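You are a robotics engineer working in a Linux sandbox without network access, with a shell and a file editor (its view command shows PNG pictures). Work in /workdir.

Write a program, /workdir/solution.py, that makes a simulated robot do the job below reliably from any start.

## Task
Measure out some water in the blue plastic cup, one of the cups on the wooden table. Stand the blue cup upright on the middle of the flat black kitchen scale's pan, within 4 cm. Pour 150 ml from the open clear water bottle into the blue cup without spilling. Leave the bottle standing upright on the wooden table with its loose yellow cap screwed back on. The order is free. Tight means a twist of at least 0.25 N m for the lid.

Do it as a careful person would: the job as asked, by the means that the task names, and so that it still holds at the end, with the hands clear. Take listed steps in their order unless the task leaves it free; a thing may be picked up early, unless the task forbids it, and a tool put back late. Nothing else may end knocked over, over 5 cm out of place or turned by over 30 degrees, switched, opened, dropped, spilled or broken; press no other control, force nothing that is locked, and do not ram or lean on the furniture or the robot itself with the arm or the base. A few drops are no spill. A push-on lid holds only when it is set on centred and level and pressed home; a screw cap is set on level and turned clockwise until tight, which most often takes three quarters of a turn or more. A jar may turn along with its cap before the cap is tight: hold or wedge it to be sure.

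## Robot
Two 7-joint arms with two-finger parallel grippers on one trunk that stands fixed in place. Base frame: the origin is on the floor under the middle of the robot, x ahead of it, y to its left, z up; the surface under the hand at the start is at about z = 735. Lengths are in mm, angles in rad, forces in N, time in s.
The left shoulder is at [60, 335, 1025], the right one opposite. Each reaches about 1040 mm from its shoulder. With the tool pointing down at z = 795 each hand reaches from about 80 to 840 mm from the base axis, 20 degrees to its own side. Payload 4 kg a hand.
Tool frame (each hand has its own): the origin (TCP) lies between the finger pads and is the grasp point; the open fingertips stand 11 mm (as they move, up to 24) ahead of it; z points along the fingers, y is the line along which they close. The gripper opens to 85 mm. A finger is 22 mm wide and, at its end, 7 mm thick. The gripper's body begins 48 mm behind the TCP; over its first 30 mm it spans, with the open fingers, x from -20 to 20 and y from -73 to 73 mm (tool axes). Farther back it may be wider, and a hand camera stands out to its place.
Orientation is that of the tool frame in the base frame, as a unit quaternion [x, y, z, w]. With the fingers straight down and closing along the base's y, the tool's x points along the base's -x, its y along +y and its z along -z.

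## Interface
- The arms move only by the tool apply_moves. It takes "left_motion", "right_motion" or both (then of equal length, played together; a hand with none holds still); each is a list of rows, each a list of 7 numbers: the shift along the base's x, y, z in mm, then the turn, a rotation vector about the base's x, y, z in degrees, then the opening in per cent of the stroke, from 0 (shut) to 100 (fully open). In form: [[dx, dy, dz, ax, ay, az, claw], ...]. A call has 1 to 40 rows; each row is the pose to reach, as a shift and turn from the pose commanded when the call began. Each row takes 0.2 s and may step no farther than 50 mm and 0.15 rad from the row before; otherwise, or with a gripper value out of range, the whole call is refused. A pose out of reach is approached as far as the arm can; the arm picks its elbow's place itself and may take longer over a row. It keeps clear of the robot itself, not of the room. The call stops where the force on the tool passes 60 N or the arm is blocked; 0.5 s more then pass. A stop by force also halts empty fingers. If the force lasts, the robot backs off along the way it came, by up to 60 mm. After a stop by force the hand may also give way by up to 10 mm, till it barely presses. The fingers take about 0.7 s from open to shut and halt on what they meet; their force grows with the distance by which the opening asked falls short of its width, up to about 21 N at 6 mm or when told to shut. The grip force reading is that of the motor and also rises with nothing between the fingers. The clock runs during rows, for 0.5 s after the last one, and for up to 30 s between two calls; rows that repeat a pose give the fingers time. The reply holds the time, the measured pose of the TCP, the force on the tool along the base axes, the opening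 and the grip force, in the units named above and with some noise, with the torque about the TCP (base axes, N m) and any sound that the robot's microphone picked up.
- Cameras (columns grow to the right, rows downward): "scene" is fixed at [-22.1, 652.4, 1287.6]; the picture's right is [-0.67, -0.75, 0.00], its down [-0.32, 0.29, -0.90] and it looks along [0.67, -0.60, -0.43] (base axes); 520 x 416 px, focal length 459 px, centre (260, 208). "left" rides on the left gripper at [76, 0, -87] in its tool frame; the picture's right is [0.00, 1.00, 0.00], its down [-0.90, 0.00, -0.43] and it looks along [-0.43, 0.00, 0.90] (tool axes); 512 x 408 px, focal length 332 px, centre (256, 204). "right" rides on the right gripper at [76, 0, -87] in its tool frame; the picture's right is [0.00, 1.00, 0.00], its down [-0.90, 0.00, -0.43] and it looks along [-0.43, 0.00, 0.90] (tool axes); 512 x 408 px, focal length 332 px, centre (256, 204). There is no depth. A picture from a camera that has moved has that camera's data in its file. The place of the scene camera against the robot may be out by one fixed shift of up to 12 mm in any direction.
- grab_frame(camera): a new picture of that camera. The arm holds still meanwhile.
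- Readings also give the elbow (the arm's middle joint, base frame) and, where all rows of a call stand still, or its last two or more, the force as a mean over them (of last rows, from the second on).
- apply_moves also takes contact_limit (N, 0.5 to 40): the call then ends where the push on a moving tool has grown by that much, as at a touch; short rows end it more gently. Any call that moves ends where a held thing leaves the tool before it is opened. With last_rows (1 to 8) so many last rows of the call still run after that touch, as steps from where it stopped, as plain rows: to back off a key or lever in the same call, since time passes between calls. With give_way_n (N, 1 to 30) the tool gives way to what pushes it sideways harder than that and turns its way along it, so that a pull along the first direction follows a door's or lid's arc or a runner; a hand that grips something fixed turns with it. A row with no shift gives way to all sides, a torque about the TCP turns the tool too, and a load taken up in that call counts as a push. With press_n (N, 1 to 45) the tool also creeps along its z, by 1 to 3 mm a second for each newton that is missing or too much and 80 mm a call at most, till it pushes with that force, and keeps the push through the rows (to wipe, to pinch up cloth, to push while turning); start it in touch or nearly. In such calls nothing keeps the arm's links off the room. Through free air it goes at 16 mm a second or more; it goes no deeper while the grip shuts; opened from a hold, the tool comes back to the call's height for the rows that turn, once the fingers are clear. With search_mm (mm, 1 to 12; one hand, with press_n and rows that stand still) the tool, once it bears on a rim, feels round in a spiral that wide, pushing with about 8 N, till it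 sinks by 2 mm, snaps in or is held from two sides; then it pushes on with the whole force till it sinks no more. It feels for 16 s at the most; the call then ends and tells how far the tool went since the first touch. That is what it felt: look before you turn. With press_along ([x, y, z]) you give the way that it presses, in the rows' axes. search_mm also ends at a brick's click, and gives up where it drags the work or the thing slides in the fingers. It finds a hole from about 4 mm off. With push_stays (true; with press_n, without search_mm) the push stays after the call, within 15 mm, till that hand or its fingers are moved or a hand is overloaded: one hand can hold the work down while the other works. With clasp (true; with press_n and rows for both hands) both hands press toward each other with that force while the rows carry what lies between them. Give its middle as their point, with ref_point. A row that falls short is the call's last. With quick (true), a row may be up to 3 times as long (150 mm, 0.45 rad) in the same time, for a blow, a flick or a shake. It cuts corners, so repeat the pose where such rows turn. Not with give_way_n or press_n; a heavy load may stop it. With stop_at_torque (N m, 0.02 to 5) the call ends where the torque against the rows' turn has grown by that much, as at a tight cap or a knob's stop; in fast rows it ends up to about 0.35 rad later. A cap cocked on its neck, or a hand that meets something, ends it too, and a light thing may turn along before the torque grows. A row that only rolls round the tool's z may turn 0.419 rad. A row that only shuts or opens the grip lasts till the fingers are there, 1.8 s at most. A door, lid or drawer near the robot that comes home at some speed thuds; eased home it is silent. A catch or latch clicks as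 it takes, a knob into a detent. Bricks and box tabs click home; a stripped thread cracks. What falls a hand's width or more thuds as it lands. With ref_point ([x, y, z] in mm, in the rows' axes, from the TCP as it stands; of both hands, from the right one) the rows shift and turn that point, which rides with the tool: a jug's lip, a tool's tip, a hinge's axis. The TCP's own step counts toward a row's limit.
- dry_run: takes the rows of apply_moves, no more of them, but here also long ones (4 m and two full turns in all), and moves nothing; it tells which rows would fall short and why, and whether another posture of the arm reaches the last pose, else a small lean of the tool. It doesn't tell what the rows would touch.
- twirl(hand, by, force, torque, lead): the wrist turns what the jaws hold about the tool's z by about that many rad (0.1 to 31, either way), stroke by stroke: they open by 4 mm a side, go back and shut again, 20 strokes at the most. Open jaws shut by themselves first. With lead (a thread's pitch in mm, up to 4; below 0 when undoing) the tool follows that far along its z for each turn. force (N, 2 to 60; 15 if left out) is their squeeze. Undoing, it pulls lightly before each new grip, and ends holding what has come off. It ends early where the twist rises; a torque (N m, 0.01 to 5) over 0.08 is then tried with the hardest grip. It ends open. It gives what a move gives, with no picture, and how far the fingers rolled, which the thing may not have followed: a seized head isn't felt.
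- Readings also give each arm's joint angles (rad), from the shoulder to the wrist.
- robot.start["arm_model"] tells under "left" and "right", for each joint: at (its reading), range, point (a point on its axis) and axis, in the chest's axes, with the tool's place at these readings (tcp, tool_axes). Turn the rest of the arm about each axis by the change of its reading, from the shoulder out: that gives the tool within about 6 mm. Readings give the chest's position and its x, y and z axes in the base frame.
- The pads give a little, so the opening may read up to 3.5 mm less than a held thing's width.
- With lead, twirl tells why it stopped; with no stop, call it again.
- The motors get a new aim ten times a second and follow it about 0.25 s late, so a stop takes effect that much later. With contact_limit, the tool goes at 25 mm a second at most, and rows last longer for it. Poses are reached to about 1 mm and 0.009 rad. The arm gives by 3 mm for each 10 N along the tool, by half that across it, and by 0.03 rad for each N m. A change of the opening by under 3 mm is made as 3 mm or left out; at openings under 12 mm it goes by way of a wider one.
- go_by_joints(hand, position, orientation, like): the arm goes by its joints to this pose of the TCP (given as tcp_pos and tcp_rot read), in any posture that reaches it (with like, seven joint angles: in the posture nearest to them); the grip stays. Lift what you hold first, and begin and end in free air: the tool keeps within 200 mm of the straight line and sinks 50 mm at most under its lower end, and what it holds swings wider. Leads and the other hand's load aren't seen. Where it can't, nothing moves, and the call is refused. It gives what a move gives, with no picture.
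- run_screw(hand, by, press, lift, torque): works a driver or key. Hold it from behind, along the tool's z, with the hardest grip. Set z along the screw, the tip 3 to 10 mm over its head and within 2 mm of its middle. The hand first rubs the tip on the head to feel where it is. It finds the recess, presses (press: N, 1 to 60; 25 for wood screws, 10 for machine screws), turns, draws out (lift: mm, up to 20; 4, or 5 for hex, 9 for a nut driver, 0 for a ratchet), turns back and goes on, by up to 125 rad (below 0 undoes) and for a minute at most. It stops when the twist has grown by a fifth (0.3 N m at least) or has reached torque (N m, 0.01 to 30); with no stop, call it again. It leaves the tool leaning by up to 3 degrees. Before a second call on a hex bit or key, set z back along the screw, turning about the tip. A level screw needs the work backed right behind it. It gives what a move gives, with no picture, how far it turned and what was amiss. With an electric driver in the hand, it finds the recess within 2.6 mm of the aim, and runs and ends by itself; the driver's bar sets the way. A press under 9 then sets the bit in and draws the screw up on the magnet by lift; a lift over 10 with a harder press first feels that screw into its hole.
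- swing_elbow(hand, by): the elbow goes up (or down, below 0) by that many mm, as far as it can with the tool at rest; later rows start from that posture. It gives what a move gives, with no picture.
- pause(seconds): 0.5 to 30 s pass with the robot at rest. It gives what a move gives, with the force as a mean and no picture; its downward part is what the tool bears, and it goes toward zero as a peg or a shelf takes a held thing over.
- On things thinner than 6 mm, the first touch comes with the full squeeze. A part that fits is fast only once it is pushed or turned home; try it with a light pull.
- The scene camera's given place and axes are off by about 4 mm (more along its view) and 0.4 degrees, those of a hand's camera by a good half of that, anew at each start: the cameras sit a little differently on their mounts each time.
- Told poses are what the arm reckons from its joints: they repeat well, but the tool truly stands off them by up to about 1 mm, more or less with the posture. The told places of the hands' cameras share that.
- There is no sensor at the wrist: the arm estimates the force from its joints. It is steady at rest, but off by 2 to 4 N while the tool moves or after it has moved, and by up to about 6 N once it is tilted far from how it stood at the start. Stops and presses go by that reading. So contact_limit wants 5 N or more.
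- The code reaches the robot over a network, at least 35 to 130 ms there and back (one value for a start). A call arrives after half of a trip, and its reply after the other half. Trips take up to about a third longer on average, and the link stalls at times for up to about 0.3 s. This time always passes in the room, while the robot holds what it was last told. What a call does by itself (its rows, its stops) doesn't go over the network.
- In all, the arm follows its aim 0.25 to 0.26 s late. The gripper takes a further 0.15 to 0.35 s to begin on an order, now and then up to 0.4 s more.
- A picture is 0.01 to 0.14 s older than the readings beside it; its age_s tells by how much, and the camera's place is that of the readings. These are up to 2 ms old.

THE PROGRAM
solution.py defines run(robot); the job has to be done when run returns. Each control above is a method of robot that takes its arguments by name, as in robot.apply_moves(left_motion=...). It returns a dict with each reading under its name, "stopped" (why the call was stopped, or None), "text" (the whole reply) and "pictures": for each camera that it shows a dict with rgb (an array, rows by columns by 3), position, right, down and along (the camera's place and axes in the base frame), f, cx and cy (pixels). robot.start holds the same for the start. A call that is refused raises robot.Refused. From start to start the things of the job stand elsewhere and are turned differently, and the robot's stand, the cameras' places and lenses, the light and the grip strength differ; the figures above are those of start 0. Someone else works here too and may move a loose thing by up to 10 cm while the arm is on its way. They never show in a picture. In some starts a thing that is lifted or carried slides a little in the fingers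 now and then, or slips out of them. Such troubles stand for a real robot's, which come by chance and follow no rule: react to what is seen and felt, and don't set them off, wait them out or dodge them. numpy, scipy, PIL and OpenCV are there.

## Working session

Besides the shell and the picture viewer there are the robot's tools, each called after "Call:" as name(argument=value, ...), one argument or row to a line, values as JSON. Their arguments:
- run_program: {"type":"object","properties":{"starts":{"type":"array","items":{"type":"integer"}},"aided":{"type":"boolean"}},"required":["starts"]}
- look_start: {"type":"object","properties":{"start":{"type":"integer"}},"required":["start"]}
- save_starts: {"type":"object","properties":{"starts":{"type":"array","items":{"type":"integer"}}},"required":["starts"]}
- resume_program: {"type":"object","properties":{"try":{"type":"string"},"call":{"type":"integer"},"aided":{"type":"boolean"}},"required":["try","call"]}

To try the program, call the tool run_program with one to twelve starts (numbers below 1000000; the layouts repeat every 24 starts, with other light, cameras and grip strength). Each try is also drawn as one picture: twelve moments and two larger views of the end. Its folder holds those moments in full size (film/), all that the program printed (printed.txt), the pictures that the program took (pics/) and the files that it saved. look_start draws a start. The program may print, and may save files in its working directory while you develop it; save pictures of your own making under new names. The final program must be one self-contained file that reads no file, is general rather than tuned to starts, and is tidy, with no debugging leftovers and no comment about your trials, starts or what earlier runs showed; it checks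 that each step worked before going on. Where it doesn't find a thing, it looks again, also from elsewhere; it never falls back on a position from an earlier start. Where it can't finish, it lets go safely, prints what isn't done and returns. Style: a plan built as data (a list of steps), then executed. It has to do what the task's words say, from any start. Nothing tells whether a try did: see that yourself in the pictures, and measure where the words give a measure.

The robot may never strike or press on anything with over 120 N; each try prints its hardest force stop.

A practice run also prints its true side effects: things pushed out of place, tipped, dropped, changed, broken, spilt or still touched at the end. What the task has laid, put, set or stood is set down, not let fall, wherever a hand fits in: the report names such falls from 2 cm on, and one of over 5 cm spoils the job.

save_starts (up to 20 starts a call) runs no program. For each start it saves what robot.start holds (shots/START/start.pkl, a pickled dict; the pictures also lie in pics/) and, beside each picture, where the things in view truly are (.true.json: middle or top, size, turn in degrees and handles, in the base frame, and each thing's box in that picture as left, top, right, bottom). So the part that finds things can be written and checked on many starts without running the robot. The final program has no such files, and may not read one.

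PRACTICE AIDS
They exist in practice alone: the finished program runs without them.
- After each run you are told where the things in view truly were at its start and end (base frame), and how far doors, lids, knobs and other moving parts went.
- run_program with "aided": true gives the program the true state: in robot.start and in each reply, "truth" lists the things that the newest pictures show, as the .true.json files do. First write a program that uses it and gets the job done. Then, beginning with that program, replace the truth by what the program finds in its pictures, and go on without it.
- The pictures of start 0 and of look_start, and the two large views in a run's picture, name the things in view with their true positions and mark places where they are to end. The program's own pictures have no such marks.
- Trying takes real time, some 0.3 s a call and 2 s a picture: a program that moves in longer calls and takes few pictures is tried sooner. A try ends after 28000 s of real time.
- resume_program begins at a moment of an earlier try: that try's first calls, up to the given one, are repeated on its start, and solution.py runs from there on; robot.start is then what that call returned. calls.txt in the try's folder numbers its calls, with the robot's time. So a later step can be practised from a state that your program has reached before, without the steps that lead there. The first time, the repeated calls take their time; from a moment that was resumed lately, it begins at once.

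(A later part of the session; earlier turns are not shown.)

Call:
resume_program(
  try="035_start120",
  call=226,
  aided=true,
)

```text
start 120: the program ran to its end; ended at 685 s after 324 calls; force stops 0; side effects: none; picture: runs/042_start120/film.png
truly, at the start (base frame, mm): blue plastic cup middle [861.0, 275.0, 795.0], turned 162.0 degrees; kitchen scale pan top [838.0, -20.0, 753.0], turned -90.0 degrees; water bottle middle [523.0, 6.0, 841.0], turned -110.0 degrees; wooden table extension top [764.0, -160.0, 735.0], turned -90.0 degrees; round file middle [484.0, -214.0, 747.0], turned -78.0 degrees; enable button middle [555.0, 574.0, 853.0], slid to -0.0 (shut 0.0, open 4.0); angle bracket middle [500.0, 110.0, 750.0], turned -65.0 degrees; cup marked SPARE middle [710.0, 150.0, 795.0], turned -90.0 degrees; lid middle [600.0, 70.0, 741.0], turned -90.0 degrees
truly, at the end (base frame, mm): blue plastic cup middle [841.0, -20.0, 813.0], turned 110.0 degrees; kitchen scale pan top [838.0, -20.0, 753.0], turned -90.0 degrees; water bottle middle [539.0, -66.0, 841.0], turned -114.0 degrees; wooden table extension top [764.0, -160.0, 735.0], turned -90.0 degrees; lid middle [609.0, -112.0, 741.0], turned -164.0 degrees; kitchen scale tare button middle [734.0, -75.0, 754.0], slid to -0.0 (shut 0.0, open 2.0); sponge middle [720.0, -180.0, 751.0]; round file middle [484.0, -214.0, 747.0], turned -78.0 degrees; kitchen scale middle [820.0, -20.0, 744.0], turned -90.0 degrees; angle bracket middle [500.0, 110.0, 750.0], turned -65.0 degrees; circuit board middle [710.0, -350.0, 741.0], turned -90.0 degrees; cup marked SCREWS middle [540.0, -430.0, 795.0], turned -90.0 degrees; brass wool tip cleaner middle [890.0, -215.0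, 750.0], turned -90.0 degrees; soldering iron middle [853.0, -310.0, 784.0], turned -90.0 degrees; iron rest middle [870.0, -310.0, 763.0], turned -90.0 degrees
truly, parts that move: enable button slides from 0 (shut) to 4 (open) mm: -0 at the start, -0 to -0 on the way, -0 at the end; kitchen scale tare button slides from 0 (shut) to 2 (open) mm: -0 at the start, -0 to -0 on the way, -0 at the end
offset (-85, 15) 228.0
Could not it lay in a tight corner and had to be shifted first
offset (75, -45) 383.3
Could not the hand that holds the bottle is in the way
Could not the left hand fell short of its aim
Could not the left hand fell short of its aim
Could not the bottle has to be held first
Could not the left hand fell short of its aim
Could not the left hand fell short of its aim
Could not the hand that holds the bottle is in the way
Could not the left hand fell short of its aim
Could not the left hand fell short of its aim
Could not the bottle has to be held first
Could not the left hand fell short of its aim
Could not the left hand fell short of its aim
Could not the left hand fell short of its aim
```

```bash
cd /workdir/dev; ls; wc -l p*.py; cat /workdir/runs/042_start120/log.txt | tail -80
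```

```text
bare0.npy
bare1.npy
bare10.npy
bare11.npy
bare12.npy
bare13.npy
bare14.npy
bare15.npy
bare16.npy
bare17.npy
bare18.npy
bare19.npy
bare2.npy
bare20.npy
bare21.npy
bare22.npy
bare23.npy
bare3.npy
bare4.npy
bare5.npy
bare6.npy
bare7.npy
bare8.npy
bare9.npy
base.py
build.sh
core.py
cov.py
e1.py
e2.py
e3.py
e4.py
e5.py
ed.py
edit1.py
edit2.py
edit3.py
edit4.py
edit5.py
edit6.py
edit7.py
edit8.py
final_v4.txt
font.txt
g.png
g1.png
glyph.py
glyph2.py
glyph3.py
grid.py
half.py
ink.pkl
kin.py
lay.py
lib3.py
log.py
m0.png
m1.png
m2.png
m3.png
m4.png
m5.png
m6.png
m7.png
mk10.py
mkres.py
mkres2.py
mkx.py
mont.py
o1.txt
o2.txt
p1_base.py
p1_v4.txt
p1_wip.txt
p2_fallen.txt
p2_font.py
p2_see.py
p2_v3.txt
p2_v4.txt
p2_wip.txt
p3_hand.py
p3_v4.txt
p4_fallen.txt
p4_job.py
p4_old.txt
p4_v2.txt
p4_v3.txt
p4_v4.txt
p4_v5.txt
parts.py
pm.py
s3.sh
show.py
sim1.py
sim2.py
sim3.py
summ.py
summ2.py
t10.py
t11.py
t12.py
t13.py
t14.py
t15.py
t16.py
t17.py
t18.py
t19.py
t2.py
t20.py
t21.py
t3.py
t4.py
t5.py
t6.py
t7.py
t8.py
t9.py
tv.py
u.sh
vis0.py
vol.py
x1.py
x10.py
x11.py
x12.py
x13.py
x14.py
x2.py
x3.py
x4.py
x5.py
x6.py
x7.py
x8.py
x9.py
z.py
  132 p1_base.py
   30 p2_font.py
  290 p2_see.py
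  133 p3_hand.py
  891 p4_job.py
   15 parts.py
    9 pm.py
 1500 total
262 apply R 2  t 589.6 [536.4, -69.4, 815.9] gap 74.4 F [-0.4, -0.2, 1.0] q [-0.7  1.5 -1.   2.1  0.6 -0.3  1. ] e [ 371 -611 1061]  
263 apply R 2  t 591.5 [536.6, -70.0, 816.5] gap 60.1 F [-2.6, -0.3, 3.5] q [-0.7  1.5 -1.1  2.1  0.6 -0.3  1. ] e [ 370 -612 1061]  
264 look left  [water [539.0, -66.0, 842.0] 0]
== sight the bottle's neck
265 go_by L 0  t 592.4 [515.7, -49.4, 1125.0] gap 85.2 F [0.6, 1.4, 1.7] q [ 0.7  0.4 -0.   1.3  0.   1.1  0. ] e [ 178  242 1419]  
266 apply L 6  t 594.3 [538.2, -67.6, 1019.1] gap 85.2 F [0.6, 0.7, 0.9] q [ 0.7  0.8 -0.   0.7  0.   1.6  0. ] e [ 301  137 1311]  
267 apply L 20  t 598.9 [537.6, -67.0, 1020.4] gap 85.2 F [0.9, -0.2, -0.6] q [ 0.6  0.8 -0.3  0.7  0.2  1.6  1.5] e [ 320  157 1307]  
268 look left  [water [539.0, -66.0, 841.0] 0]
269 apply L 20  t 603.6 [537.9, -68.4, 1020.0] gap 85.2 F [1.6, 1.8, 0.1] q [ 0.7  0.8 -0.   0.7  0.   1.6  0. ] e [ 302  137 1310]  
270 apply L 20  t 608.1 [537.3, -67.4, 1020.5] gap 85.2 F [0.6, 2.0, -0.2] q [ 0.8  0.8  0.3  0.7 -0.2  1.6 -1.5] e [ 282  117 1312]  
271 look left  [water [539.0, -67.0, 841.0] 0]
      neck [538.7 -66.6] camera [0.3 0.9 0. ]
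== pick up the cap
272 apply L 21  t 613.1 [537.6, -67.4, 1124.9] gap 85.2 F [2.1, 0.5, -0.8] q [ 0.6  0.3 -0.1  1.5  0.   0.7 -0. ] e [ 157  265 1429]  
273 go_by L 0  t 614.9 [569.9, -78.7, 1124.7] gap 85.2 F [-1.6, 0.1, 1.0] q [ 0.8  0.5  0.2  1.2 -0.1  1.   0.1] e [ 196  204 1402]  
274 apply L 1  t 615.6 [562.5, -72.8, 1125.6] gap 85.2 F [-0.1, 0.0, 0.8] q [ 0.8  0.4  0.2  1.2 -0.1  1.   0.1] e [ 189  211 1407]  
275 look left 
276 dry every row is in reach
Could not the hand that holds the bottle is in the way
== pick up the cap
277 apply L 8  t 618.4 [500.0, 120.6, 1130.5] gap 85.2 F [1.1, -0.4, -0.5] q [ 0.7  0.   0.3  1.7  0.1  0.9 -0.1] e [  80  319 1445]  
278 apply R 2  t 619.9 [536.5, -70.1, 815.3] gap 85.2 F [-1.4, -1.0, 0.8] q [-0.7  1.5 -1.1  2.1  0.6 -0.3  1. ] e [ 370 -613 1059]  
279 apply R 15  t 623.5 [504.6, -138.3, 1005.4] gap 85.2 F [-1.5, -0.2, -0.8] q [-1.1  1.2 -1.5  2.2  0.5  0.1  0.8] e [ 240 -669 1196]  
280 apply R 10  t 626.1 [509.7, -334.4, 1125.0] gap 85.2 F [-1.1, -0.2, 0.9] q [-1.3  0.6 -1.6  1.6  0.3  1.1  0.5] e [ 101 -541 1387]  
281 go_by L 0  t 628.9 [568.7, -79.1, 1124.5] gap 85.2 F [1.2, 1.6, -1.2] q [ 0.8  0.4  0.2  1.2 -0.1  1.   0.1] e [ 193  203 1403]  
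282 apply L 1  t 629.8 [561.9, -72.9, 1125.3] gap 85.2 F [3.4, 0.9, -1.4] q [ 0.8  0.4  0.2  1.2 -0.1  1.   0.1] e [ 189  208 1406]  
283 look left 
284 dry every row is in reach
285 apply L 9  t 632.8 [610.2, -113.1, 894.9] gap 60.5 F [0.7, 0.7, 1.0] q [ 0.7  1.2  0.2  0.3 -0.2  1.6  0. ] e [ 362   83 1182]  
286 look left 
287 apply L 1  t 634.5 [609.7, -113.8, 895.4] gap 60.5 F [-0.6, 0.9, 0.0] q [ 0.7  1.2  0.2  0.3 -0.2  1.7  0. ] e [ 365   82 1176]  
288 look left 
289 apply L 5  t 636.2 [609.7, -111.3, 827.1] gap 60.5 F [0.2, 1.6, -0.1] q [ 0.7  1.2  0.2  0.5 -0.2  1.5  0. ] e [ 362   77 1172]  
290 look left 
291 apply L 3  t 637.6 [610.8, -112.0, 790.5] gap 60.5 F [0.9, 0.0, 1.6] q [ 0.7  1.2  0.2  0.5 -0.2  1.4  0.1] e [ 366   75 1160]  
292 look left 
293 apply L 2  t 638.8 [609.3, -111.2, 760.0] gap 60.5 F [1.3, -0.7, 0.5] q [ 0.7  1.3  0.2  0.6 -0.2  1.3  0.1] e [ 368   72 1151]  
294 look left  [water [538.0, -66.0, 842.0] 0]
295 apply L 2  t 640.6 [609.7, -111.6, 760.4] gap 31.2 F [1.3, -0.8, 0.7] q [ 0.7  1.3  0.2  0.6 -0.2  1.3  0.1] e [ 368   72 1151]  
296 apply L 6  t 642.3 [610.0, -111.5, 831.0] gap 31.2 F [-0.6, 0.0, 1.0] q [ 0.7  1.2  0.2  0.5 -0.1  1.5  0. ] e [ 363   80 1176]  
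297 dry every row is in reach
298 apply L 21  t 644.9 [608.8, -110.5, 934.5] gap 31.2 F [0.1, 0.8, -0.7] q [ 0.7  1.2  0.2  0.  -0.2  1.8  0. ] e [ 375   84 1157]  
Could not the left hand fell short of its aim
== pick up the cap
299 apply L 40 {'contact_limit': 6} t 653.4 [608.5, -110.2, 774.6] gap 31.2 F [0.1, -0.8, 0.9] q [ 0.7  1.2  0.2  0.6 -0.2  1.3  0.1] e [ 361   70 1162]  
300 apply L 4 {'contact_limit': 6} t 654.8 [608.6, -110.6, 760.5] gap 31.2 F [1.1, -0.5, 1.9] q [ 0.7  1.2  0.2  0.6 -0.2  1.3  0.1] e [ 361   68 1158]  
301 apply L 2  t 656.4 [609.3, -110.8, 759.8] gap 61.2 F [0.0, 0.1, -0.2] q [ 0.7  1.2  0.2  0.6 -0.2  1.3  0.1] e [ 362   68 1157]  
302 apply L 17  t 659.5 [608.2, -109.6, 945.1] gap 61.2 F [-0.5, 1.7, -1.9] q [ 0.7  1.2  0.2  0.  -0.2  1.9  0. ] e [ 373   84 1162]  
Could not the left hand fell short of its aim
== pick up the cap
303 apply L 5  t 660.9 [606.3, -109.2, 954.0] gap 61.2 F [-0.1, 0.9, -1.8] q [ 0.7  1.2  0.3  0.  -0.3  1.9  0. ] e [ 371   85 1168]  
304 apply L 12  t 664.0 [500.3, 120.6, 1129.7] gap 61.2 F [0.5, -1.4, -0.4] q [ 0.9  0.   0.5  1.7  0.   0.9 -0.1] e [  78  316 1445]  
305 apply R 1  t 664.7 [510.7, -335.9, 1125.2] gap 85.2 F [-1.3, 0.1, 1.3] q [-1.3  0.6 -1.6  1.6  0.3  1.1  0.5] e [ 103 -542 1386]  
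306 go_by L 0  t 666.9 [570.1, -79.9, 1124.8] gap 61.2 F [-0.4, 0.7, 0.4] q [ 0.8  0.5  0.2  1.2 -0.1  1.   0.1] e [ 195  201 1402]  
307 apply L 1  t 668.1 [561.6, -73.1, 1125.0] gap 85.2 F [1.6, -0.5, -1.3] q [ 0.8  0.4  0.2  1.2 -0.1  1.   0.1] e [ 187  208 1407]  
308 look left  [water [539.0, -66.0, 841.0] 0] [lid [610.0, -111.0, 741.0] 0]
309 dry every row is in reach
310 apply L 9  t 671.1 [608.4, -111.7, 895.0] gap 60.5 F [1.4, -0.4, 0.6] q [ 0.7  1.2  0.2  0.3 -0.2  1.6  0. ] e [ 362   82 1182]  
311 look left 
312 apply L 1  t 671.9 [607.0, -113.2, 895.7] gap 60.5 F [0.9, 0.1, 1.0] q [ 0.7  1.2  0.2  0.3 -0.2  1.6  0. ] e [ 360   82 1184]  
313 look left 
314 apply L 5  t 673.8 [608.9, -111.5, 827.4] gap 60.5 F [-0.1, 1.5, -0.6] q [ 0.7  1.2  0.2  0.5 -0.2  1.4  0. ] e [ 361   78 1176]  
315 look left 
316 apply L 3  t 675.3 [608.7, -111.7, 790.4] gap 60.5 F [0.7, -0.5, 0.3] q [ 0.7  1.2  0.2  0.6 -0.2  1.4  0.1] e [ 364   74 1164]  
317 look left 
318 apply L 2  t 676.5 [608.9, -112.1, 759.4] gap 60.5 F [0.9, -2.1, 0.6] q [ 0.7  1.3  0.2  0.6 -0.2  1.3  0.1] e [ 367   71 1150]  
319 look left  [water [538.0, -66.0, 842.0] 0]
320 apply L 2  t 678.2 [608.9, -112.2, 759.5] gap 31.2 F [0.6, -2.0, 0.4] q [ 0.7  1.3  0.2  0.6 -0.2  1.3  0.1] e [ 367   71 1149]  
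Could not the bottle has to be held first
== pick up the bottle
321 apply L 2  t 679.6 [608.9, -112.1, 759.5] gap 61.2 F [0.7, -2.1, 0.2] q [ 0.7  1.3  0.2  0.6 -0.2  1.3  0.1] e [ 367   71 1149]  
322 apply L 17  t 682.6 [608.4, -111.6, 927.7] gap 61.2 F [0.6, -0.2, 0.0] q [ 0.7  1.3  0.2  0.  -0.2  1.8  0. ] e [ 375   82 1153]  
Could not the left hand fell short of its aim
== pick up the bottle
323 apply L 6  t 683.9 [607.6, -111.0, 937.2] gap 61.2 F [-0.9, -1.0, 0.5] q [ 0.7  1.2  0.2  0.  -0.2  1.9  0. ] e [ 373   83 1158]  
Could not the left hand fell short of its aim
== pick up the bottle
324 apply L 6  t 685.3 [606.2, -109.8, 946.9] gap 61.2 F [-1.9, 0.8, 0.6] q [ 0.7  1.2  0.2  0.  -0.2  1.9  0. ] e [ 372   84 1163]  
Could not the left hand fell short of its aim
cpu 11.1
```

```bash
cd /workdir/dev; cat p4_job.py
```

```text
# ---------------------------------------------------------------- what is known of the scene

LOOKOUT_Z = TABLE + 390
SIDE_STEP = np.array([330.0, 230.0, 1170.0])
POSTURES = {
    "right": ((500.0, -220.0, 1080.0), aim(50, 55), [-1.39, 0.68, -1.69, 2.09, 0.08, 0.37, 0.77]),
    "left": ((500.0, 120.0, 1130.0), aim(-20, 30), [0.45, 0.2, 0.0, 1.6, 0.0, 0.8, 0.0]),
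}
RIGHT_PARK = np.array([510.0, -335.0, LOOKOUT_Z]), aim(45, 30)
# Hand, x, y, heading and lean. Those after the first few serve only while something is missing.
LOOKOUTS = [
    ("left", 500, 120, -20, 30), ("right", 510, -335, 45, 30), ("left", 560, -30, -30, 35),
    ("left", 620, 130, -5, 45), ("left", 400, -70, -45, 15), ("left", 500, 130, -25, 5),
    ("right", 540, -190, 62, 62), ("right", 440, -250, 20, 15), ("right", 560, -330, 20, 45),
    ("left", 560, -20, 25, 50), ("left", 720, 60, 0, 50), ("left", 700, 230, -40, 45),
    ("left", 680, 250, 5, 30)]
USUAL_LOOKOUTS = 4
TABLE_MAP = grid((650, -100), TABLE, 400, 5.0)


class Job:
    """The two hands and what they have found out."""

    def __init__(self, robot):
        self.link = Link(robot)
        self.left, self.right = Hand(self.link, "left"), Hand(self.link, "right")
        self.cup = self.bottle = self.cap = self.panel = None
        self.other_cups = []
        self.bare = np.zeros(TABLE_MAP.shape[:2], bool)
        self.pan_stages = self.watch_pose = self.empty_grams = None
        self.camera_error = None  # of the left camera, in tool axes
        self.capping = None  # the bottle's place and the right hand's heading while the cap goes on
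        self.cap_crowded = self.cap_on_neck = False
        self.poured = 0
        self.tilt = 0.0  # of the bottle
        self.brink = DRY_TILT  # the tilt up to which the water has been poured off

    @property
    def pan(self):
        return pan_middle(self.panel)

    def ground(self, xy):
        """The height of what a thing stands on here."""
        local = turn(UP, -self.panel.heading).apply(at(xy - self.pan, 0))[:2] - PAN_TO_SCALE
        return PAN if all(np.abs(local) < SCALE_SIZE / 2) else TABLE

    def is_bare(self, xy):
        return self.bare.flat[distances(xy).argmin()]

    def posts(self, cup=True, bottle=True):
        """The tall things on the table, each as x, y, top, radius."""
        posts = [(*xy, TABLE + CUP_HEIGHT, CUP_RADIUS) for xy in self.other_cups]
        if cup and self.cup is not None:
            posts.append((*self.cup, PAN + CUP_HEIGHT, CUP_RADIUS))
        if bottle and self.bottle is not None:
            posts += [(*self.bottle, TABLE + 165, BOTTLE_RADIUS), (*self.bottle, TABLE + BOTTLE_HEIGHT + 4, 18)]
        return posts

    def spot_cup(self, view, near, half=150):
        for foot in sorted((TABLE, PAN), key=lambda z: z != self.ground(near)):
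            found = [cup.xy for cup in find_cups(view, near, half, foot) if self.ground(cup.xy) == foot
                     and all(apart(cup.xy, other) > 45 for other in self.other_cups)]
            if found:
                return min(found, key=lambda xy: apart(xy, near))
        return None

    def spot_cap(self, view, near, half=140):
        cap = find_cap(view, near, half, self.ground(near))
        if cap is not None and self.ground(cap.xy) != self.ground(near):
            return find_cap(view, cap.xy, 60, self.ground(cap.xy))
        return cap


def distances(xy):
    """How far each place of the table's map is from a place."""
    return np.linalg.norm(TABLE_MAP[..., :2] - np.asarray(xy)[:2], axis=-1)


def free_places(job, liked, shunned):
    """Some places on bare wood within reach of both hands, each with its cost, best first."""
    bare = cv2.morphologyEx(job.bare.astype(np.uint8), cv2.MORPH_CLOSE, np.ones((2, 2)))
    clearance = 5.0 * cv2.distanceTransform(np.pad(bare, 1), cv2.DIST_L2, 5)[1:-1, 1:-1]
    cost = (0.1 * distances(liked) + 10 * np.maximum(50 - clearance, 0)
            + 3 * np.maximum(distances(SHOULDER["left"]) - 625, 0)
            + 3 * np.maximum(distances(SHOULDER["right"]) - 660, 0))
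    cost += 2 * np.maximum(150 - np.min([distances(xy) for xy in shunned], axis=0), 0)
    places = TABLE_MAP[..., :2].reshape(-1, 2)
    return [(cost.flat[index], places[index]) for index in np.argsort(cost, axis=None)[:200:20]]


def placed(stages, xy):
    """The poses of a way in to a thing that stands here."""
    return [(at(xy, 0) + offset, rot) for offset, rot in stages]


def hardship(hand, poses, gap, posts):
    """How badly poses suit an arm: by its reach and by the room that is left round the hand."""
    least_room = min(room(*pose, gap, posts) for pose in poses)
    return max(strain(hand, *pose) for pose in poses) + np.interp(least_room, [-60, 5, 25], [1340, 40, 0])


def overlook(place, swing=0.0):
    """A high pose from which the left camera has a place in the middle of its picture.

    The wrist stays well out, as the elbow may swing to either side once the upper arm stands upright.
    """
    heading = bearing("left", place) + swing
    options = []
    for lean in range(0, 66, 5):
        rot = aim(heading, lean)
        eye, sight = rot.apply(CAMERA_PLACE), rot.apply(CAMERA_SIGHT)
        pos = place + sight * (LOOKOUT_Z + eye[2] - place[2]) / sight[2] - eye
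        cramp = max(460 - apart(pos - WRIST_LENGTH * rot.apply(UP), SHOULDER["left"]), 0)
        options.append((strain("left", pos, rot) + cramp + 0.1 * abs(lean - 40), pos, rot))
    return min(options, key=lambda option: option[0])[1:]


def reset_left_arm(job, xy):
    """Raise the left hand and bring its arm back to the posture with the elbow up, facing a place."""
    left = job.left
    left.opening = FULL_OPENING
    if left.pos[2] < LOOKOUT_Z - 20:
        left.move(at(left.pos, LOOKOUT_Z), aim(bearing("left", left.pos), 40), slack=100)
    joints = [-np.radians(bearing("left", xy)), 0.4, 0.0, 1.4, 0.0, 0.9, 0.0]
    with suppress(Trouble):  # with the other arm in the way, it works on as it stands
        left.take_posture(*overlook(at(xy, TABLE + CUP_HEIGHT)), joints)


def seek(job, what, find, near, z):
    """Look for a thing with the left camera: about its last place, and then all over the table."""
    job.left.opening = FULL_OPENING
    poses = [overlook(at(near, z), swing) for swing in (0, 40, -40)]
    poses += [(at((x, y), LOOKOUT_Z), aim(heading, lean)) for name, x, y, heading, lean in LOOKOUTS if name == "left"]
    for tries, pose in enumerate(poses):
        job.left.travel(*pose, job.posts(), slack=60)
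        found = find(job.left.look(), near, 150 if tries < 3 else 400)
        if found is not None:
            return found
    raise Trouble(f"the {what} is nowhere to be seen")


def close_in(hand, stages, place, locate):
    """Approach a thing stage by stage, each given as an offset from its place and a turn.

    Gives the place last seen and whether the hand has arrived. It backs off if the thing has moved.
    """
    for index, stage in enumerate(stages):
        hand.move(*placed([stage], place)[0], step=25)
        seen = locate(place)
        if seen is None and index == len(stages) - 1:
            break  # the fingers may hide it by now, and their grip will tell
        if seen is None or apart(seen, place) > 12:
            if index:
                hand.follow(route([hand.pose] + placed(stages, place)[index - 1::-1], step=25))
            if seen is None:
                raise Trouble("it was lost from sight on the way in")
            return seen, False
        place = seen
    return place, True


# ---------------------------------------------------------------- getting ready

def raise_hands(job):
    if job.left.pos[1] > SIDE_STEP[1] + 60 or job.left.pos[0] > SIDE_STEP[0]:
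        job.left.move(SIDE_STEP)
    for hand in (job.right, job.left):
        hand.take_posture(*POSTURES[hand.name])


def survey(job):
    """Find the cups, the bottle, the cap and the scale, and map the bare wood."""
    cups, best = [], {}

    def keep(name, value, flaw):
        if value is not None and (name not in best or flaw(value) < best[name][0]):
            best[name] = flaw(value), value

    for count, (name, x, y, heading, lean) in enumerate(LOOKOUTS, 1):
        hand = getattr(job, name)
        hand.move(at((x, y), LOOKOUT_Z), aim(heading, lean), slack=60)
        view = hand.look()
        middle = view.eye[:2] + 0.5 * view.axes[2, :2] * (view.eye[2] - TABLE) / -view.axes[2, 2]
        job.bare |= view.sample(view.wood, TABLE_MAP) > 0.5
        keep("bottle", find_neck(view, middle, 400), lambda xy: apart(xy, view.eye))
        keep("cap", find_cap(view, middle, 400), lambda cap: apart(cap.xy, view.eye))
        keep("panel", find_panel(view, middle, 400), lambda panel: -panel.match)
        for cup in find_cups(view, middle, 480):
            same = [old for old in cups if apart(old.xy, cup.xy) < 45]
            cups = [old for old in cups if apart(old.xy, cup.xy) >= 45]
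            cups.append(Cup(cup.xy, max(each.blueness for each in same + [cup])))
        cups.sort(key=lambda cup: -cup.blueness)
        blue_enough = 0.15 if count < len(LOOKOUTS) else 0.03
        if count >= USUAL_LOOKOUTS and len(best) == 3 and cups and cups[0].blueness > blue_enough:
            job.cup, job.other_cups = cups[0].xy, [cup.xy for cup in cups[1:]]
            job.bottle, job.cap, job.panel = best["bottle"][1], best["cap"][1].xy, best["panel"][1]
            job.bare |= distances(job.cap) < CAP_RADIUS + 10
            job.right.move(*RIGHT_PARK)
            return
    raise Trouble("not all the things of the job are to be seen")


# ---------------------------------------------------------------- the cup

CUP_GAPS = (3.0, 16.0)
CUP_OPENING = 38.0
CUP_LIFT = 42.0
CUP_SWING = 6.0  # how far the hanging cup's foot swings toward the fingers
GOOD_MATCH = 0.94
# Poses for reading the scale: TCP from the pan's middle, heading and lean.
WATCH_POSES = [((-165, 75, 207), -30, 65), ((-120, 125, 215), -55, 65), ((-190, 55, 270), -15, 60),
               ((-135, 70, 275), -35, 55), ((-200, 130, 220), -35, 75)]


def cup_stages(heading, lean, foot):
    """The way in to a pinch of the rim's right side: one finger inside the cup and one outside."""
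    rot = turn(level(heading), WALL_SLANT + 0.15 * max(lean - 45, 0)) * aim(heading, lean)
    depth = np.interp(lean, [20, 50, 70], [9, 6, 0])
    pinch = 46.5 * level(heading - 90) + (foot + CUP_HEIGHT - depth) * UP
    return [(pinch - back * rot.apply(UP) + up * UP, rot) for back, up in ((50, 70), (15, 32), (0, 0))]


def plan_cup(job):
    """The lean of the hand and its headings at the cup and at the pan."""
    posts = job.posts(cup=False)

    def best_heading(xy, lean, liked, swings):
        options = []
        for swing in swings:
            heading = bearing("left", xy) + liked + swing
            poses = placed(cup_stages(heading, lean, job.ground(xy))[1:], xy)
            options.append((hardship("left", poses, CUP_OPENING, posts) + 0.1 * abs(swing), heading))
        return min(options)

    plans = []
    for lean in range(20, 71, 5):
        taking = best_heading(job.cup, lean, 10, (-10, 0, 10, 20))
        standing = best_heading(job.pan, lean, 0, (-20, -10, 0, 10, 20, 30))
        plans.append((taking[0] + standing[0] + 0.1 * lean, lean, taking[1], standing[1]))
    return min(plans)[1:]


def take_cup(job):
    left = job.left
    clear_hands(job)
    reset_left_arm(job, job.cup)
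    job.cup = seek(job, "blue cup", job.spot_cup, job.cup, TABLE + CUP_HEIGHT)
    for _ in range(4):
        lean, heading, pan_heading = plan_cup(job)
        stages = cup_stages(heading, lean, job.ground(job.cup))
        left.opening = CUP_OPENING
        left.travel(*placed(stages, job.cup)[0], job.posts(), slack=40)
        job.cup, arrived = close_in(left, stages, job.cup, lambda near: job.spot_cup(left.look(), near))
        if arrived:
            break
    else:
        raise Trouble("the blue cup does not stay in one place")
    left.grip(0)
    left.rest = left.pose
    job.pan_stages = cup_stages(pan_heading, lean, PAN)
    if left.holds(CUP_GAPS):
        left.move(at(left.pos, job.pan_stages[-1][0][2] + CUP_LIFT - (PAN - TABLE)), step=15)
    if not left.holds(CUP_GAPS):
        raise Trouble("the fingers do not hold the cup")


def stand_cup(job):
    left = job.left
    (far, rot), (near, _), (down, _) = job.pan_stages
    height = left.pos[2]
    place = at(job.pan, 0) - CUP_SWING * at(down, 0) / np.hypot(*down[:2])
    via = detour(job.cup, job.pan, job.posts(cup=False), CUP_RADIUS + 20)
    grip = (left.pos[:2] - job.cup + down[:2]) / 2
    try:
        left.follow(route([left.pose, (at(via + grip, height), halfway(left.rot, rot)),
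                           (at(place + down, height), rot)], step=25))
    finally:
        job.cup = left.pos[:2] - down[:2]
    if not left.holds(CUP_GAPS):
        raise Trouble("the cup has left the fingers")
    left.set_down(down[2], 0.5)
    left.grip(CUP_OPENING)
    left.rest = None
    left.follow(route([left.pose] + [(place + offset, rot) for offset in (near, far)], step=25))


def find_watch_pose(job):
    """Put the left camera where it reads the display well and sees the cup."""
    job.left.opening = FULL_OPENING
    readings = []
    for offset, heading, lean in WATCH_POSES:
        pose = at(job.pan, PAN) + offset, aim(heading, lean)
        job.left.travel(*pose, job.posts(), slack=20)
        panel = find_panel(job.left.look(), job.panel.xy, 130)
        if panel is not None:
            readings.append((panel.match, pose, panel))
            if panel.match > GOOD_MATCH:
                break
    if not readings:
        raise Trouble("the scale's display cannot be read")
    _, job.watch_pose, job.panel = max(readings, key=lambda reading: reading[0])
    job.left.travel(*job.watch_pose, job.posts(), slack=20)


def check_cup(job):
    cup = job.spot_cup(job.left.look(), job.pan)
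    if cup is None:
        raise Trouble("the blue cup is not seen on the scale", take_cup)
    job.cup = cup
    if apart(cup, job.pan) > 28:
        raise Trouble("the blue cup stands too far from the middle of the pan", take_cup)


def weigh(job):
    """The weight on the display as seen from the watch pose, or None."""
    view = job.left.look()
    panel = read_panel(view, job.panel.xy, job.panel.heading)
    if panel.match < job.panel.match - 0.04:
        panel = find_panel(view, job.panel.xy, 40) or panel
    return panel.grams if panel.match > job.panel.match - 0.08 else None


def settled_weight(job):
    """Weigh until the display stands still."""
    last = None
    for tries in range(8):
        grams = weigh(job)
        if grams is not None and last is not None and abs(grams - last) <= 1:
            return grams
        last = grams
        if grams is None and tries % 2:
            find_watch_pose(job)
        job.link.call("pause", seconds=0.5)
    raise Trouble("the scale shows no steady weight")


def weigh_empty_cup(job):
    find_watch_pose(job)
< truncated lines 341-516 >
...ble("the cup is still short of water")
    finally:
        right_bottle(job)


def capping_place(job):
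    """Bare wood on which both hands have room to work on the bottle, and the right hand's heading there."""
    options = []
    for cost, xy in free_places(job, job.pan, job.other_cups + [job.cup, job.cap]):
        effort, heading = bottle_headings(job, xy)[0]
        options.append((cost + effort, xy, heading))
    return min(options, key=lambda option: option[0])[1:]


def stand_bottle(job):
    left, right = job.left, job.right
    place, heading = job.capping = job.capping or capping_place(job)
    left.travel(*overlook(at(place, TABLE + RING_HEIGHT)), job.posts(), slack=60)
    offset, rot = bottle_stages(heading)[-1]
    carry_bottle(job, at(place, BOTTLE_LIFT) + offset, rot)
    right.rest = at(place, 0) + offset, rot
    if not (right.set_down(offset[2], 12) and right.holds(BOTTLE_GAPS)):
        raise Trouble("the bottle did not come to stand on the table")
    right.grip(BOTTLE_GAPS[1] + 4)
    right.grip(0)
    right.rest = right.pose
    neck = find_neck(left.look(), place, 30)
    if neck is not None:
        job.bottle = neck
    if not right.holds(BOTTLE_GAPS):
        raise Trouble("the fingers do not hold the bottle")


# ---------------------------------------------------------------- the cap

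CAP_GAPS = (26.0, 37.0)
CAP_OPENING = 60.0
CAP_GRIP = 25.0
CAP_SIGHT = 87.0
SEATED_Z = TABLE + BOTTLE_HEIGHT + 19
HOLLOW = 0.33
# Where the hands face each other to pass the cap.
HANDOVER = np.array([540.0, -50.0, 1130.0])
GIVING = HANDOVER, aim(-90, 90)
TAKING = HANDOVER - (0, 120, 0), aim(90, 90) * turn(UP, 90)


def sight_neck(job):
    """Find the held bottle's neck from opposite sides, which cancels the camera's own error."""
    left = job.left
    let_go_left(job)
    if not job.right.holds(BOTTLE_GAPS):
        raise Trouble("the bottle is not held", take_bottle)
    reset_left_arm(job, job.bottle)
    ahead = bearing("left", job.bottle)
    above = at(job.bottle, TABLE + RING_HEIGHT + CAP_SIGHT)
    left.travel(above, aim(ahead, 0), job.posts())
    sightings = []
    for swing in (-90, 0, 90):
        left.move(above, aim(ahead + swing, 0))
        if swing:
            sightings.append(find_neck(left.look(), job.bottle, 30))
    if any(sighting is None for sighting in sightings):
        raise Trouble("the neck is not seen from above", take_bottle)
    job.bottle = np.mean(sightings, axis=0)
    job.camera_error = left.rot.inv().apply(at(sightings[1] - job.bottle, 0))


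def cap_stages(heading, lean, foot):
    """The way in to a grip on the cap's sides."""
    rot = aim(heading, lean)
    grip = (foot + CAP_GRIP) * UP - 0.2 * lean * level(heading)
    return [(grip - back * rot.apply(UP), rot) for back in (135, 68, 30, 0)]


def cap_posts(job):
    """What the left hand keeps off near the cap. The unknown room beside the robot counts as a wall."""
    wall = max(SHOULDER["left"][1], job.cap[1] + 30)
    return job.posts() + job.right.posts() + [(x, wall + 150, LOOKOUT_Z - 30, 150) for x in range(400, 1001, 75)]


def plan_cap(job, xy, leans):
    """The lean and the stages that bring the left hand to a cap that lies here. It leans only if it must."""
    posts, options = cap_posts(job), []
    for lean in leans:
        for swing in range(-135, 136, 15):
            stages = cap_stages(bearing("left", xy) + swing, lean, job.ground(xy))
            balls = hand_balls(*placed(stages, xy)[-1], CAP_OPENING)
            clutter = sum(not job.is_bare(ball) for ball in balls if ball[2] - ball[3] < TABLE + 40)
            cost = (hardship("left", placed(stages, xy), CAP_OPENING, posts) + 6 * clutter
                    + 0.8 * lean + abs(swing) * (0.02 + lean / 200))
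            options.append((cost, lean, stages))
    options.sort(key=lambda option: option[0])
    return next((option for option in options[:6] if job.left.reaches(placed(option[2], xy))), options[0])[1:]


def tip_cap_over(job, cap):
    """Push a cap that stands on its edge over with the tips of the shut fingers."""
    left = job.left
    pos, rot = left.pose
    fingers = rot.apply(UP)
    push = np.copysign(1, level(cap.axis) @ fingers) * level(cap.axis)
    touch = at(cap.xy, job.ground(cap.xy) + 21 + 11 * np.hypot(*fingers[:2])) - 24 * fingers
    left.grip(0)
    left.move(touch - 32 * push + 25 * UP, step=25)
    left.play(route([left.pose, (touch - 32 * push, rot), (touch + 5 * push, rot)], step=8), contact_limit=8)
    left.move(pos, step=25)


def hover_over_cap(job):
    """Bring the open left hand to the start of a way in to the cap. Gives its lean and that way."""
    left, right = job.left, job.right
    reset_left_arm(job, job.cap)
    job.cap = seek(job, "cap", job.spot_cap, job.cap, TABLE).xy
    lean, stages = plan_cap(job, job.cap, (0, 35, 55))
    poses = placed(stages, job.cap)
    if right.holds(BOTTLE_GAPS) and (min(room(*pose, CAP_OPENING, right.posts()) for pose in poses) < 0
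                                     or not left.reaches(poses)):
        raise Trouble("the hand that holds the bottle is in the way")
    left.opening = CAP_OPENING
    left.travel(*poses[0], cap_posts(job))
    return lean, stages


def grip_loose_cap(job):
    """Shut the left fingers on the cap. Gives their lean and whether its open side is up."""
    left = job.left
    hollows = []

    def locate(near):
        view = left.look()
        cap = job.spot_cap(view, near)
        if cap is None or cap.axis is not None:
            return None
        hollows.append(hollowness(view, cap.xy, job.ground(cap.xy)))
        return cap.xy

    let_go_left(job)
    if job.cap_crowded or not job.right.holds(BOTTLE_GAPS):
        left.move(*POSTURES["left"][:2], slack=200)
        clear_hands(job)
    try:
        lean, stages = hover_over_cap(job)
    except Trouble:
        job.cap_crowded |= job.right.holds(BOTTLE_GAPS)
        raise
    cap = job.spot_cap(left.look(), job.cap, 25)
    if cap is not None and cap.axis is not None:
        tip_cap_over(job, cap)
        raise Trouble("it stood on its edge and had to be tipped over first")
    job.cap, arrived = close_in(left, stages, job.cap, locate)
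    if not arrived:
        raise Trouble("it has moved")
    left.grip(0)
    left.rest = left.pose
    if not left.holds(CAP_GAPS):
        raise Trouble("the fingers do not hold the cap")
    return lean, np.median(hollows[-3:]) > HOLLOW


def cap_place(job):
    """Bare wood for the cap, beyond the bottle as seen from the hand that holds it."""
    place, heading = job.capping
    return free_places(job, place + 150 * level(heading)[:2], job.posts())[0][1]


def lay_cap(hand, poses, posts):
    """Lay the held cap down at the end of a way in, and draw the hand back."""
    hand.travel(*poses[0], posts)
    hand.follow(route(poses[:-1], step=25))
    hand.move(poses[-1][0] + 10 * UP, step=25)
    hand.set_down(poses[-1][0][2], 1)
    hand.grip(CAP_OPENING)
    hand.rest = None
    hand.follow(route([hand.pose, poses[0]], step=25))


def shift_cap(job, lean):
    """Draw the cap out of a tight corner and lay it where the hand can come from above."""
    left = job.left
    left.move(left.pos - 60 * left.rot.apply(UP) + 10 * UP, step=20)
    place = cap_place(job)
    lay_cap(left, placed(plan_cap(job, place, [lean])[1], place), cap_posts(job))
    job.cap = place


def pass_cap(job):
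    """Hand the cap over with the hands face to face and their fingers crosswise."""
    left, right = job.left, job.right
    left.follow(route([left.pose, POSTURES["left"][:2], GIVING]))
    right.opening = CAP_OPENING
    right.move(*TAKING)
    right.move(HANDOVER - (0, 2 * CAP_GRIP - CAP_HEIGHT, 0), TAKING[1], step=10)
    right.grip(0)
    taken = right.holds(CAP_GAPS)
    (left if taken else right).grip(CAP_OPENING)
    right.move(*TAKING, step=15)
    left.move(SIDE_STEP, aim(0, 20), slack=60)
    if not taken:
        raise Trouble("the right hand did not get hold of the cap")


def turn_cap_over(job):
    """Pass the cap to the right hand, which so comes to lay it down the other way up."""
    left, right = job.left, job.right
    left.move(at(left.pos, SEATED_Z + 60), step=25)
    let_go_right(job)
    right.travel(*RIGHT_PARK, job.posts(), slack=60)
    try:
        pass_cap(job)
        job.cap = cap_place(job)
        heading = bearing("right", job.cap)
        right.move(at(job.cap, SEATED_Z + 60), aim(heading, 0), slack=60)
        lay_cap(right, placed(cap_stages(heading, 0, TABLE), job.cap), job.posts())
    finally:
        right.opening = FULL_OPENING
        right.move(at(right.pos, max(right.pos[2], SEATED_Z + 60)), slack=60)
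        right.move(*RIGHT_PARK, slack=60)
        with suppress(Trouble):
            right.take_posture(*POSTURES["right"])


def take_cap(job):
    """Lift the cap from the table, or from the neck if it has not gone on properly."""
    left = job.left
    if not job.cap_on_neck:
        lean, upturned = grip_loose_cap(job)
        crowded, job.cap_crowded = job.cap_crowded, False
        if upturned and not lean:
            turn_cap_over(job)
            raise Trouble("it lay upside down and had to be turned over first")
        if lean or crowded:
            shift_cap(job, lean)
            raise Trouble("it lay in a tight corner and had to be shifted first")
    if not job.right.holds(BOTTLE_GAPS):
        raise Trouble("the bottle has to be held first", take_bottle)
    if job.cap_on_neck:
        job.link.call("twirl", hand="left", by=-12, force=15, lead=-THREAD_PITCH)
        job.cap_on_neck, left.opening = False, 0
    if left.holds(CAP_GAPS):
        left.move(at(left.pos, SEATED_Z + 25), step=25)
    if not left.holds(CAP_GAPS):
        raise Trouble("the fingers do not hold the cap")


def seat_cap(job):
    left = job.left
    rot = aim(bearing("left", job.bottle) + 45, 0)
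    # The camera's error has put the cap off the middle of the pads, along their width.
    place = at(job.bottle, 0) + rot.apply([0.8 * job.camera_error[0], 0, 0])
    left.follow(route([left.pose, (at(place, left.pos[2]), halfway(left.rot, rot)), (at(place, SEATED_Z + 18), rot)]))
    left.move(at(place, SEATED_Z + 14), rot)
    if not (left.set_down(SEATED_Z, 12) and left.holds(CAP_GAPS)):
        raise Trouble("the cap did not meet the neck")
    if left.pos[2] > SEATED_Z + 1.5:
        left.play([left.pose] * 3, press_n=8, search_mm=5)


def tighten_cap(job):
    """Turn the cap until it is tight. A stop within half a turn means that it sits cocked."""
    job.cap_on_neck = True
    reply = job.link.call("twirl", hand="left", by=12, force=15, torque=CAP_TORQUE, lead=THREAD_PITCH)
    job.left.opening = CAP_OPENING
    reason = reply["stopped"] or ""
    slip = re.search(r"slip, at about ([\d.]+) N m", reason)
    if "rose to the torque" not in reason and not (slip and float(slip[1]) >= LEAST_TORQUE):
        raise Trouble("the cap did not come tight")
    if reply["fingers rolled"] < np.pi:
        raise Trouble("the cap has jammed before it was home")


# ---------------------------------------------------------------- letting go

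def put_back(hand):
    """Set what a hand holds down at its resting pose."""
    pos, rot = hand.rest
    if apart(hand.pos, pos) > 5:
        hand.move(hand.pos + 25 * UP, step=20)
        hand.move(at(pos, hand.pos[2]), rot, step=20)
    if hand.pos[2] > pos[2] + 3:
        hand.set_down(pos[2], 1)


def let_go_left(job):
    left = job.left
    if left.rest is not None and left.holds((CUP_GAPS[0], CAP_GAPS[1])):
        put_back(left)
    left.rest = None
    if left.opening < CUP_OPENING:
        left.grip(min(left.gap + 30, FULL_OPENING))
    if left.pos[2] < SEATED_Z + 50:
        left.move(at(left.pos - 40 * left.rot.apply(UP), SEATED_Z + 60), step=25, slack=80)


def let_go_right(job):
    right = job.right
    if right.rest is None:
        return
    if right.holds((MOUTH_RADIUS, BOTTLE_GAPS[1])):
        if apart(right.pos, right.rest[0]) > 5:
            right.move(right.pos + BOTTLE_LIFT * UP, step=15)
            carry_bottle(job, at(right.rest[0], right.pos[2]), right.rest[1], watchful=False)
        put_back(right)
    right.rest = None
    right.grip(FULL_OPENING)
    back = -at(right.rot.apply(UP), 0)
    right.follow(route([right.pose] + [(right.pos + away * back + up * UP, right.rot)
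                                       for away, up in ((45, 14), (66, 60), (80, 190))], step=25), slack=60)


def clear_hands(job):
    let_go_left(job)
    let_go_right(job)
    job.right.travel(*RIGHT_PARK, job.posts(), slack=60)


def check_result(job):
    top = TABLE + BOTTLE_HEIGHT + 3.5 - CAP_HEIGHT
    reset_left_arm(job, job.bottle)
    seek(job, "cap", lambda view, near, _: find_cap(view, near, 25, top), job.bottle, top)
    find_watch_pose(job)
    check_cup(job)
    job.poured = settled_weight(job) - job.empty_grams
    job.left.travel(*overlook(at(job.pan, PAN)), job.posts(), slack=60)
    print(f"The cap is on the bottle and the cup holds {job.poured} g of water.")
    if abs(job.poured - WANTED_G) > LEEWAY_G:
        print(f"Not done: measure out {WANTED_G} g of water")


# ---------------------------------------------------------------- the plan

Step = namedtuple("Step", "name action fallback")

PLAN = [
    Step("raise the hands", raise_hands, raise_hands),
    Step("find the things", survey, survey),
    Step("pick up the blue cup", take_cup, take_cup),
    Step("stand the cup on the scale", stand_cup, take_cup),
    Step("weigh the empty cup", weigh_empty_cup, take_cup),
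    Step("pick up the bottle", take_bottle, take_bottle),
    Step("pour the water", pour, take_bottle),
    Step("stand the bottle on the table", stand_bottle, take_bottle),
    Step("sight the bottle's neck", sight_neck, sight_neck),
    Step("pick up the cap", take_cap, take_cap),
    Step("set the cap on the bottle", seat_cap, sight_neck),
    Step("screw the cap tight", tighten_cap, take_cap),
    Step("take the hands away", clear_hands, clear_hands),
    Step("check the result", check_result, check_result),
]
MOST_SETBACKS = 15  # to a step
KNOCK_SETBACKS = 8


def run(robot):
    job = Job(robot)
    actions = [step.action for step in PLAN]
    setbacks = [0] * len(PLAN)
    index = 0
    while index < len(PLAN):
        step = PLAN[index]
        try:
            step.action(job)
            index += 1
        except Trouble as trouble:
            print(f"Could not {step.name}: {trouble}")
            setbacks[index] += KNOCK_SETBACKS if isinstance(trouble, Knock) else 1
            if setbacks[index] > MOST_SETBACKS:
                break
            index = actions.index(trouble.fallback or step.fallback)
    if index < len(PLAN):
        for release in (let_go_left, let_go_right):
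            try:
                release(job)
            except Trouble as trouble:
                print(f"Could not let go: {trouble}")
        print("Not done: " + "; ".join(step.name for step in PLAN[index:]))
```

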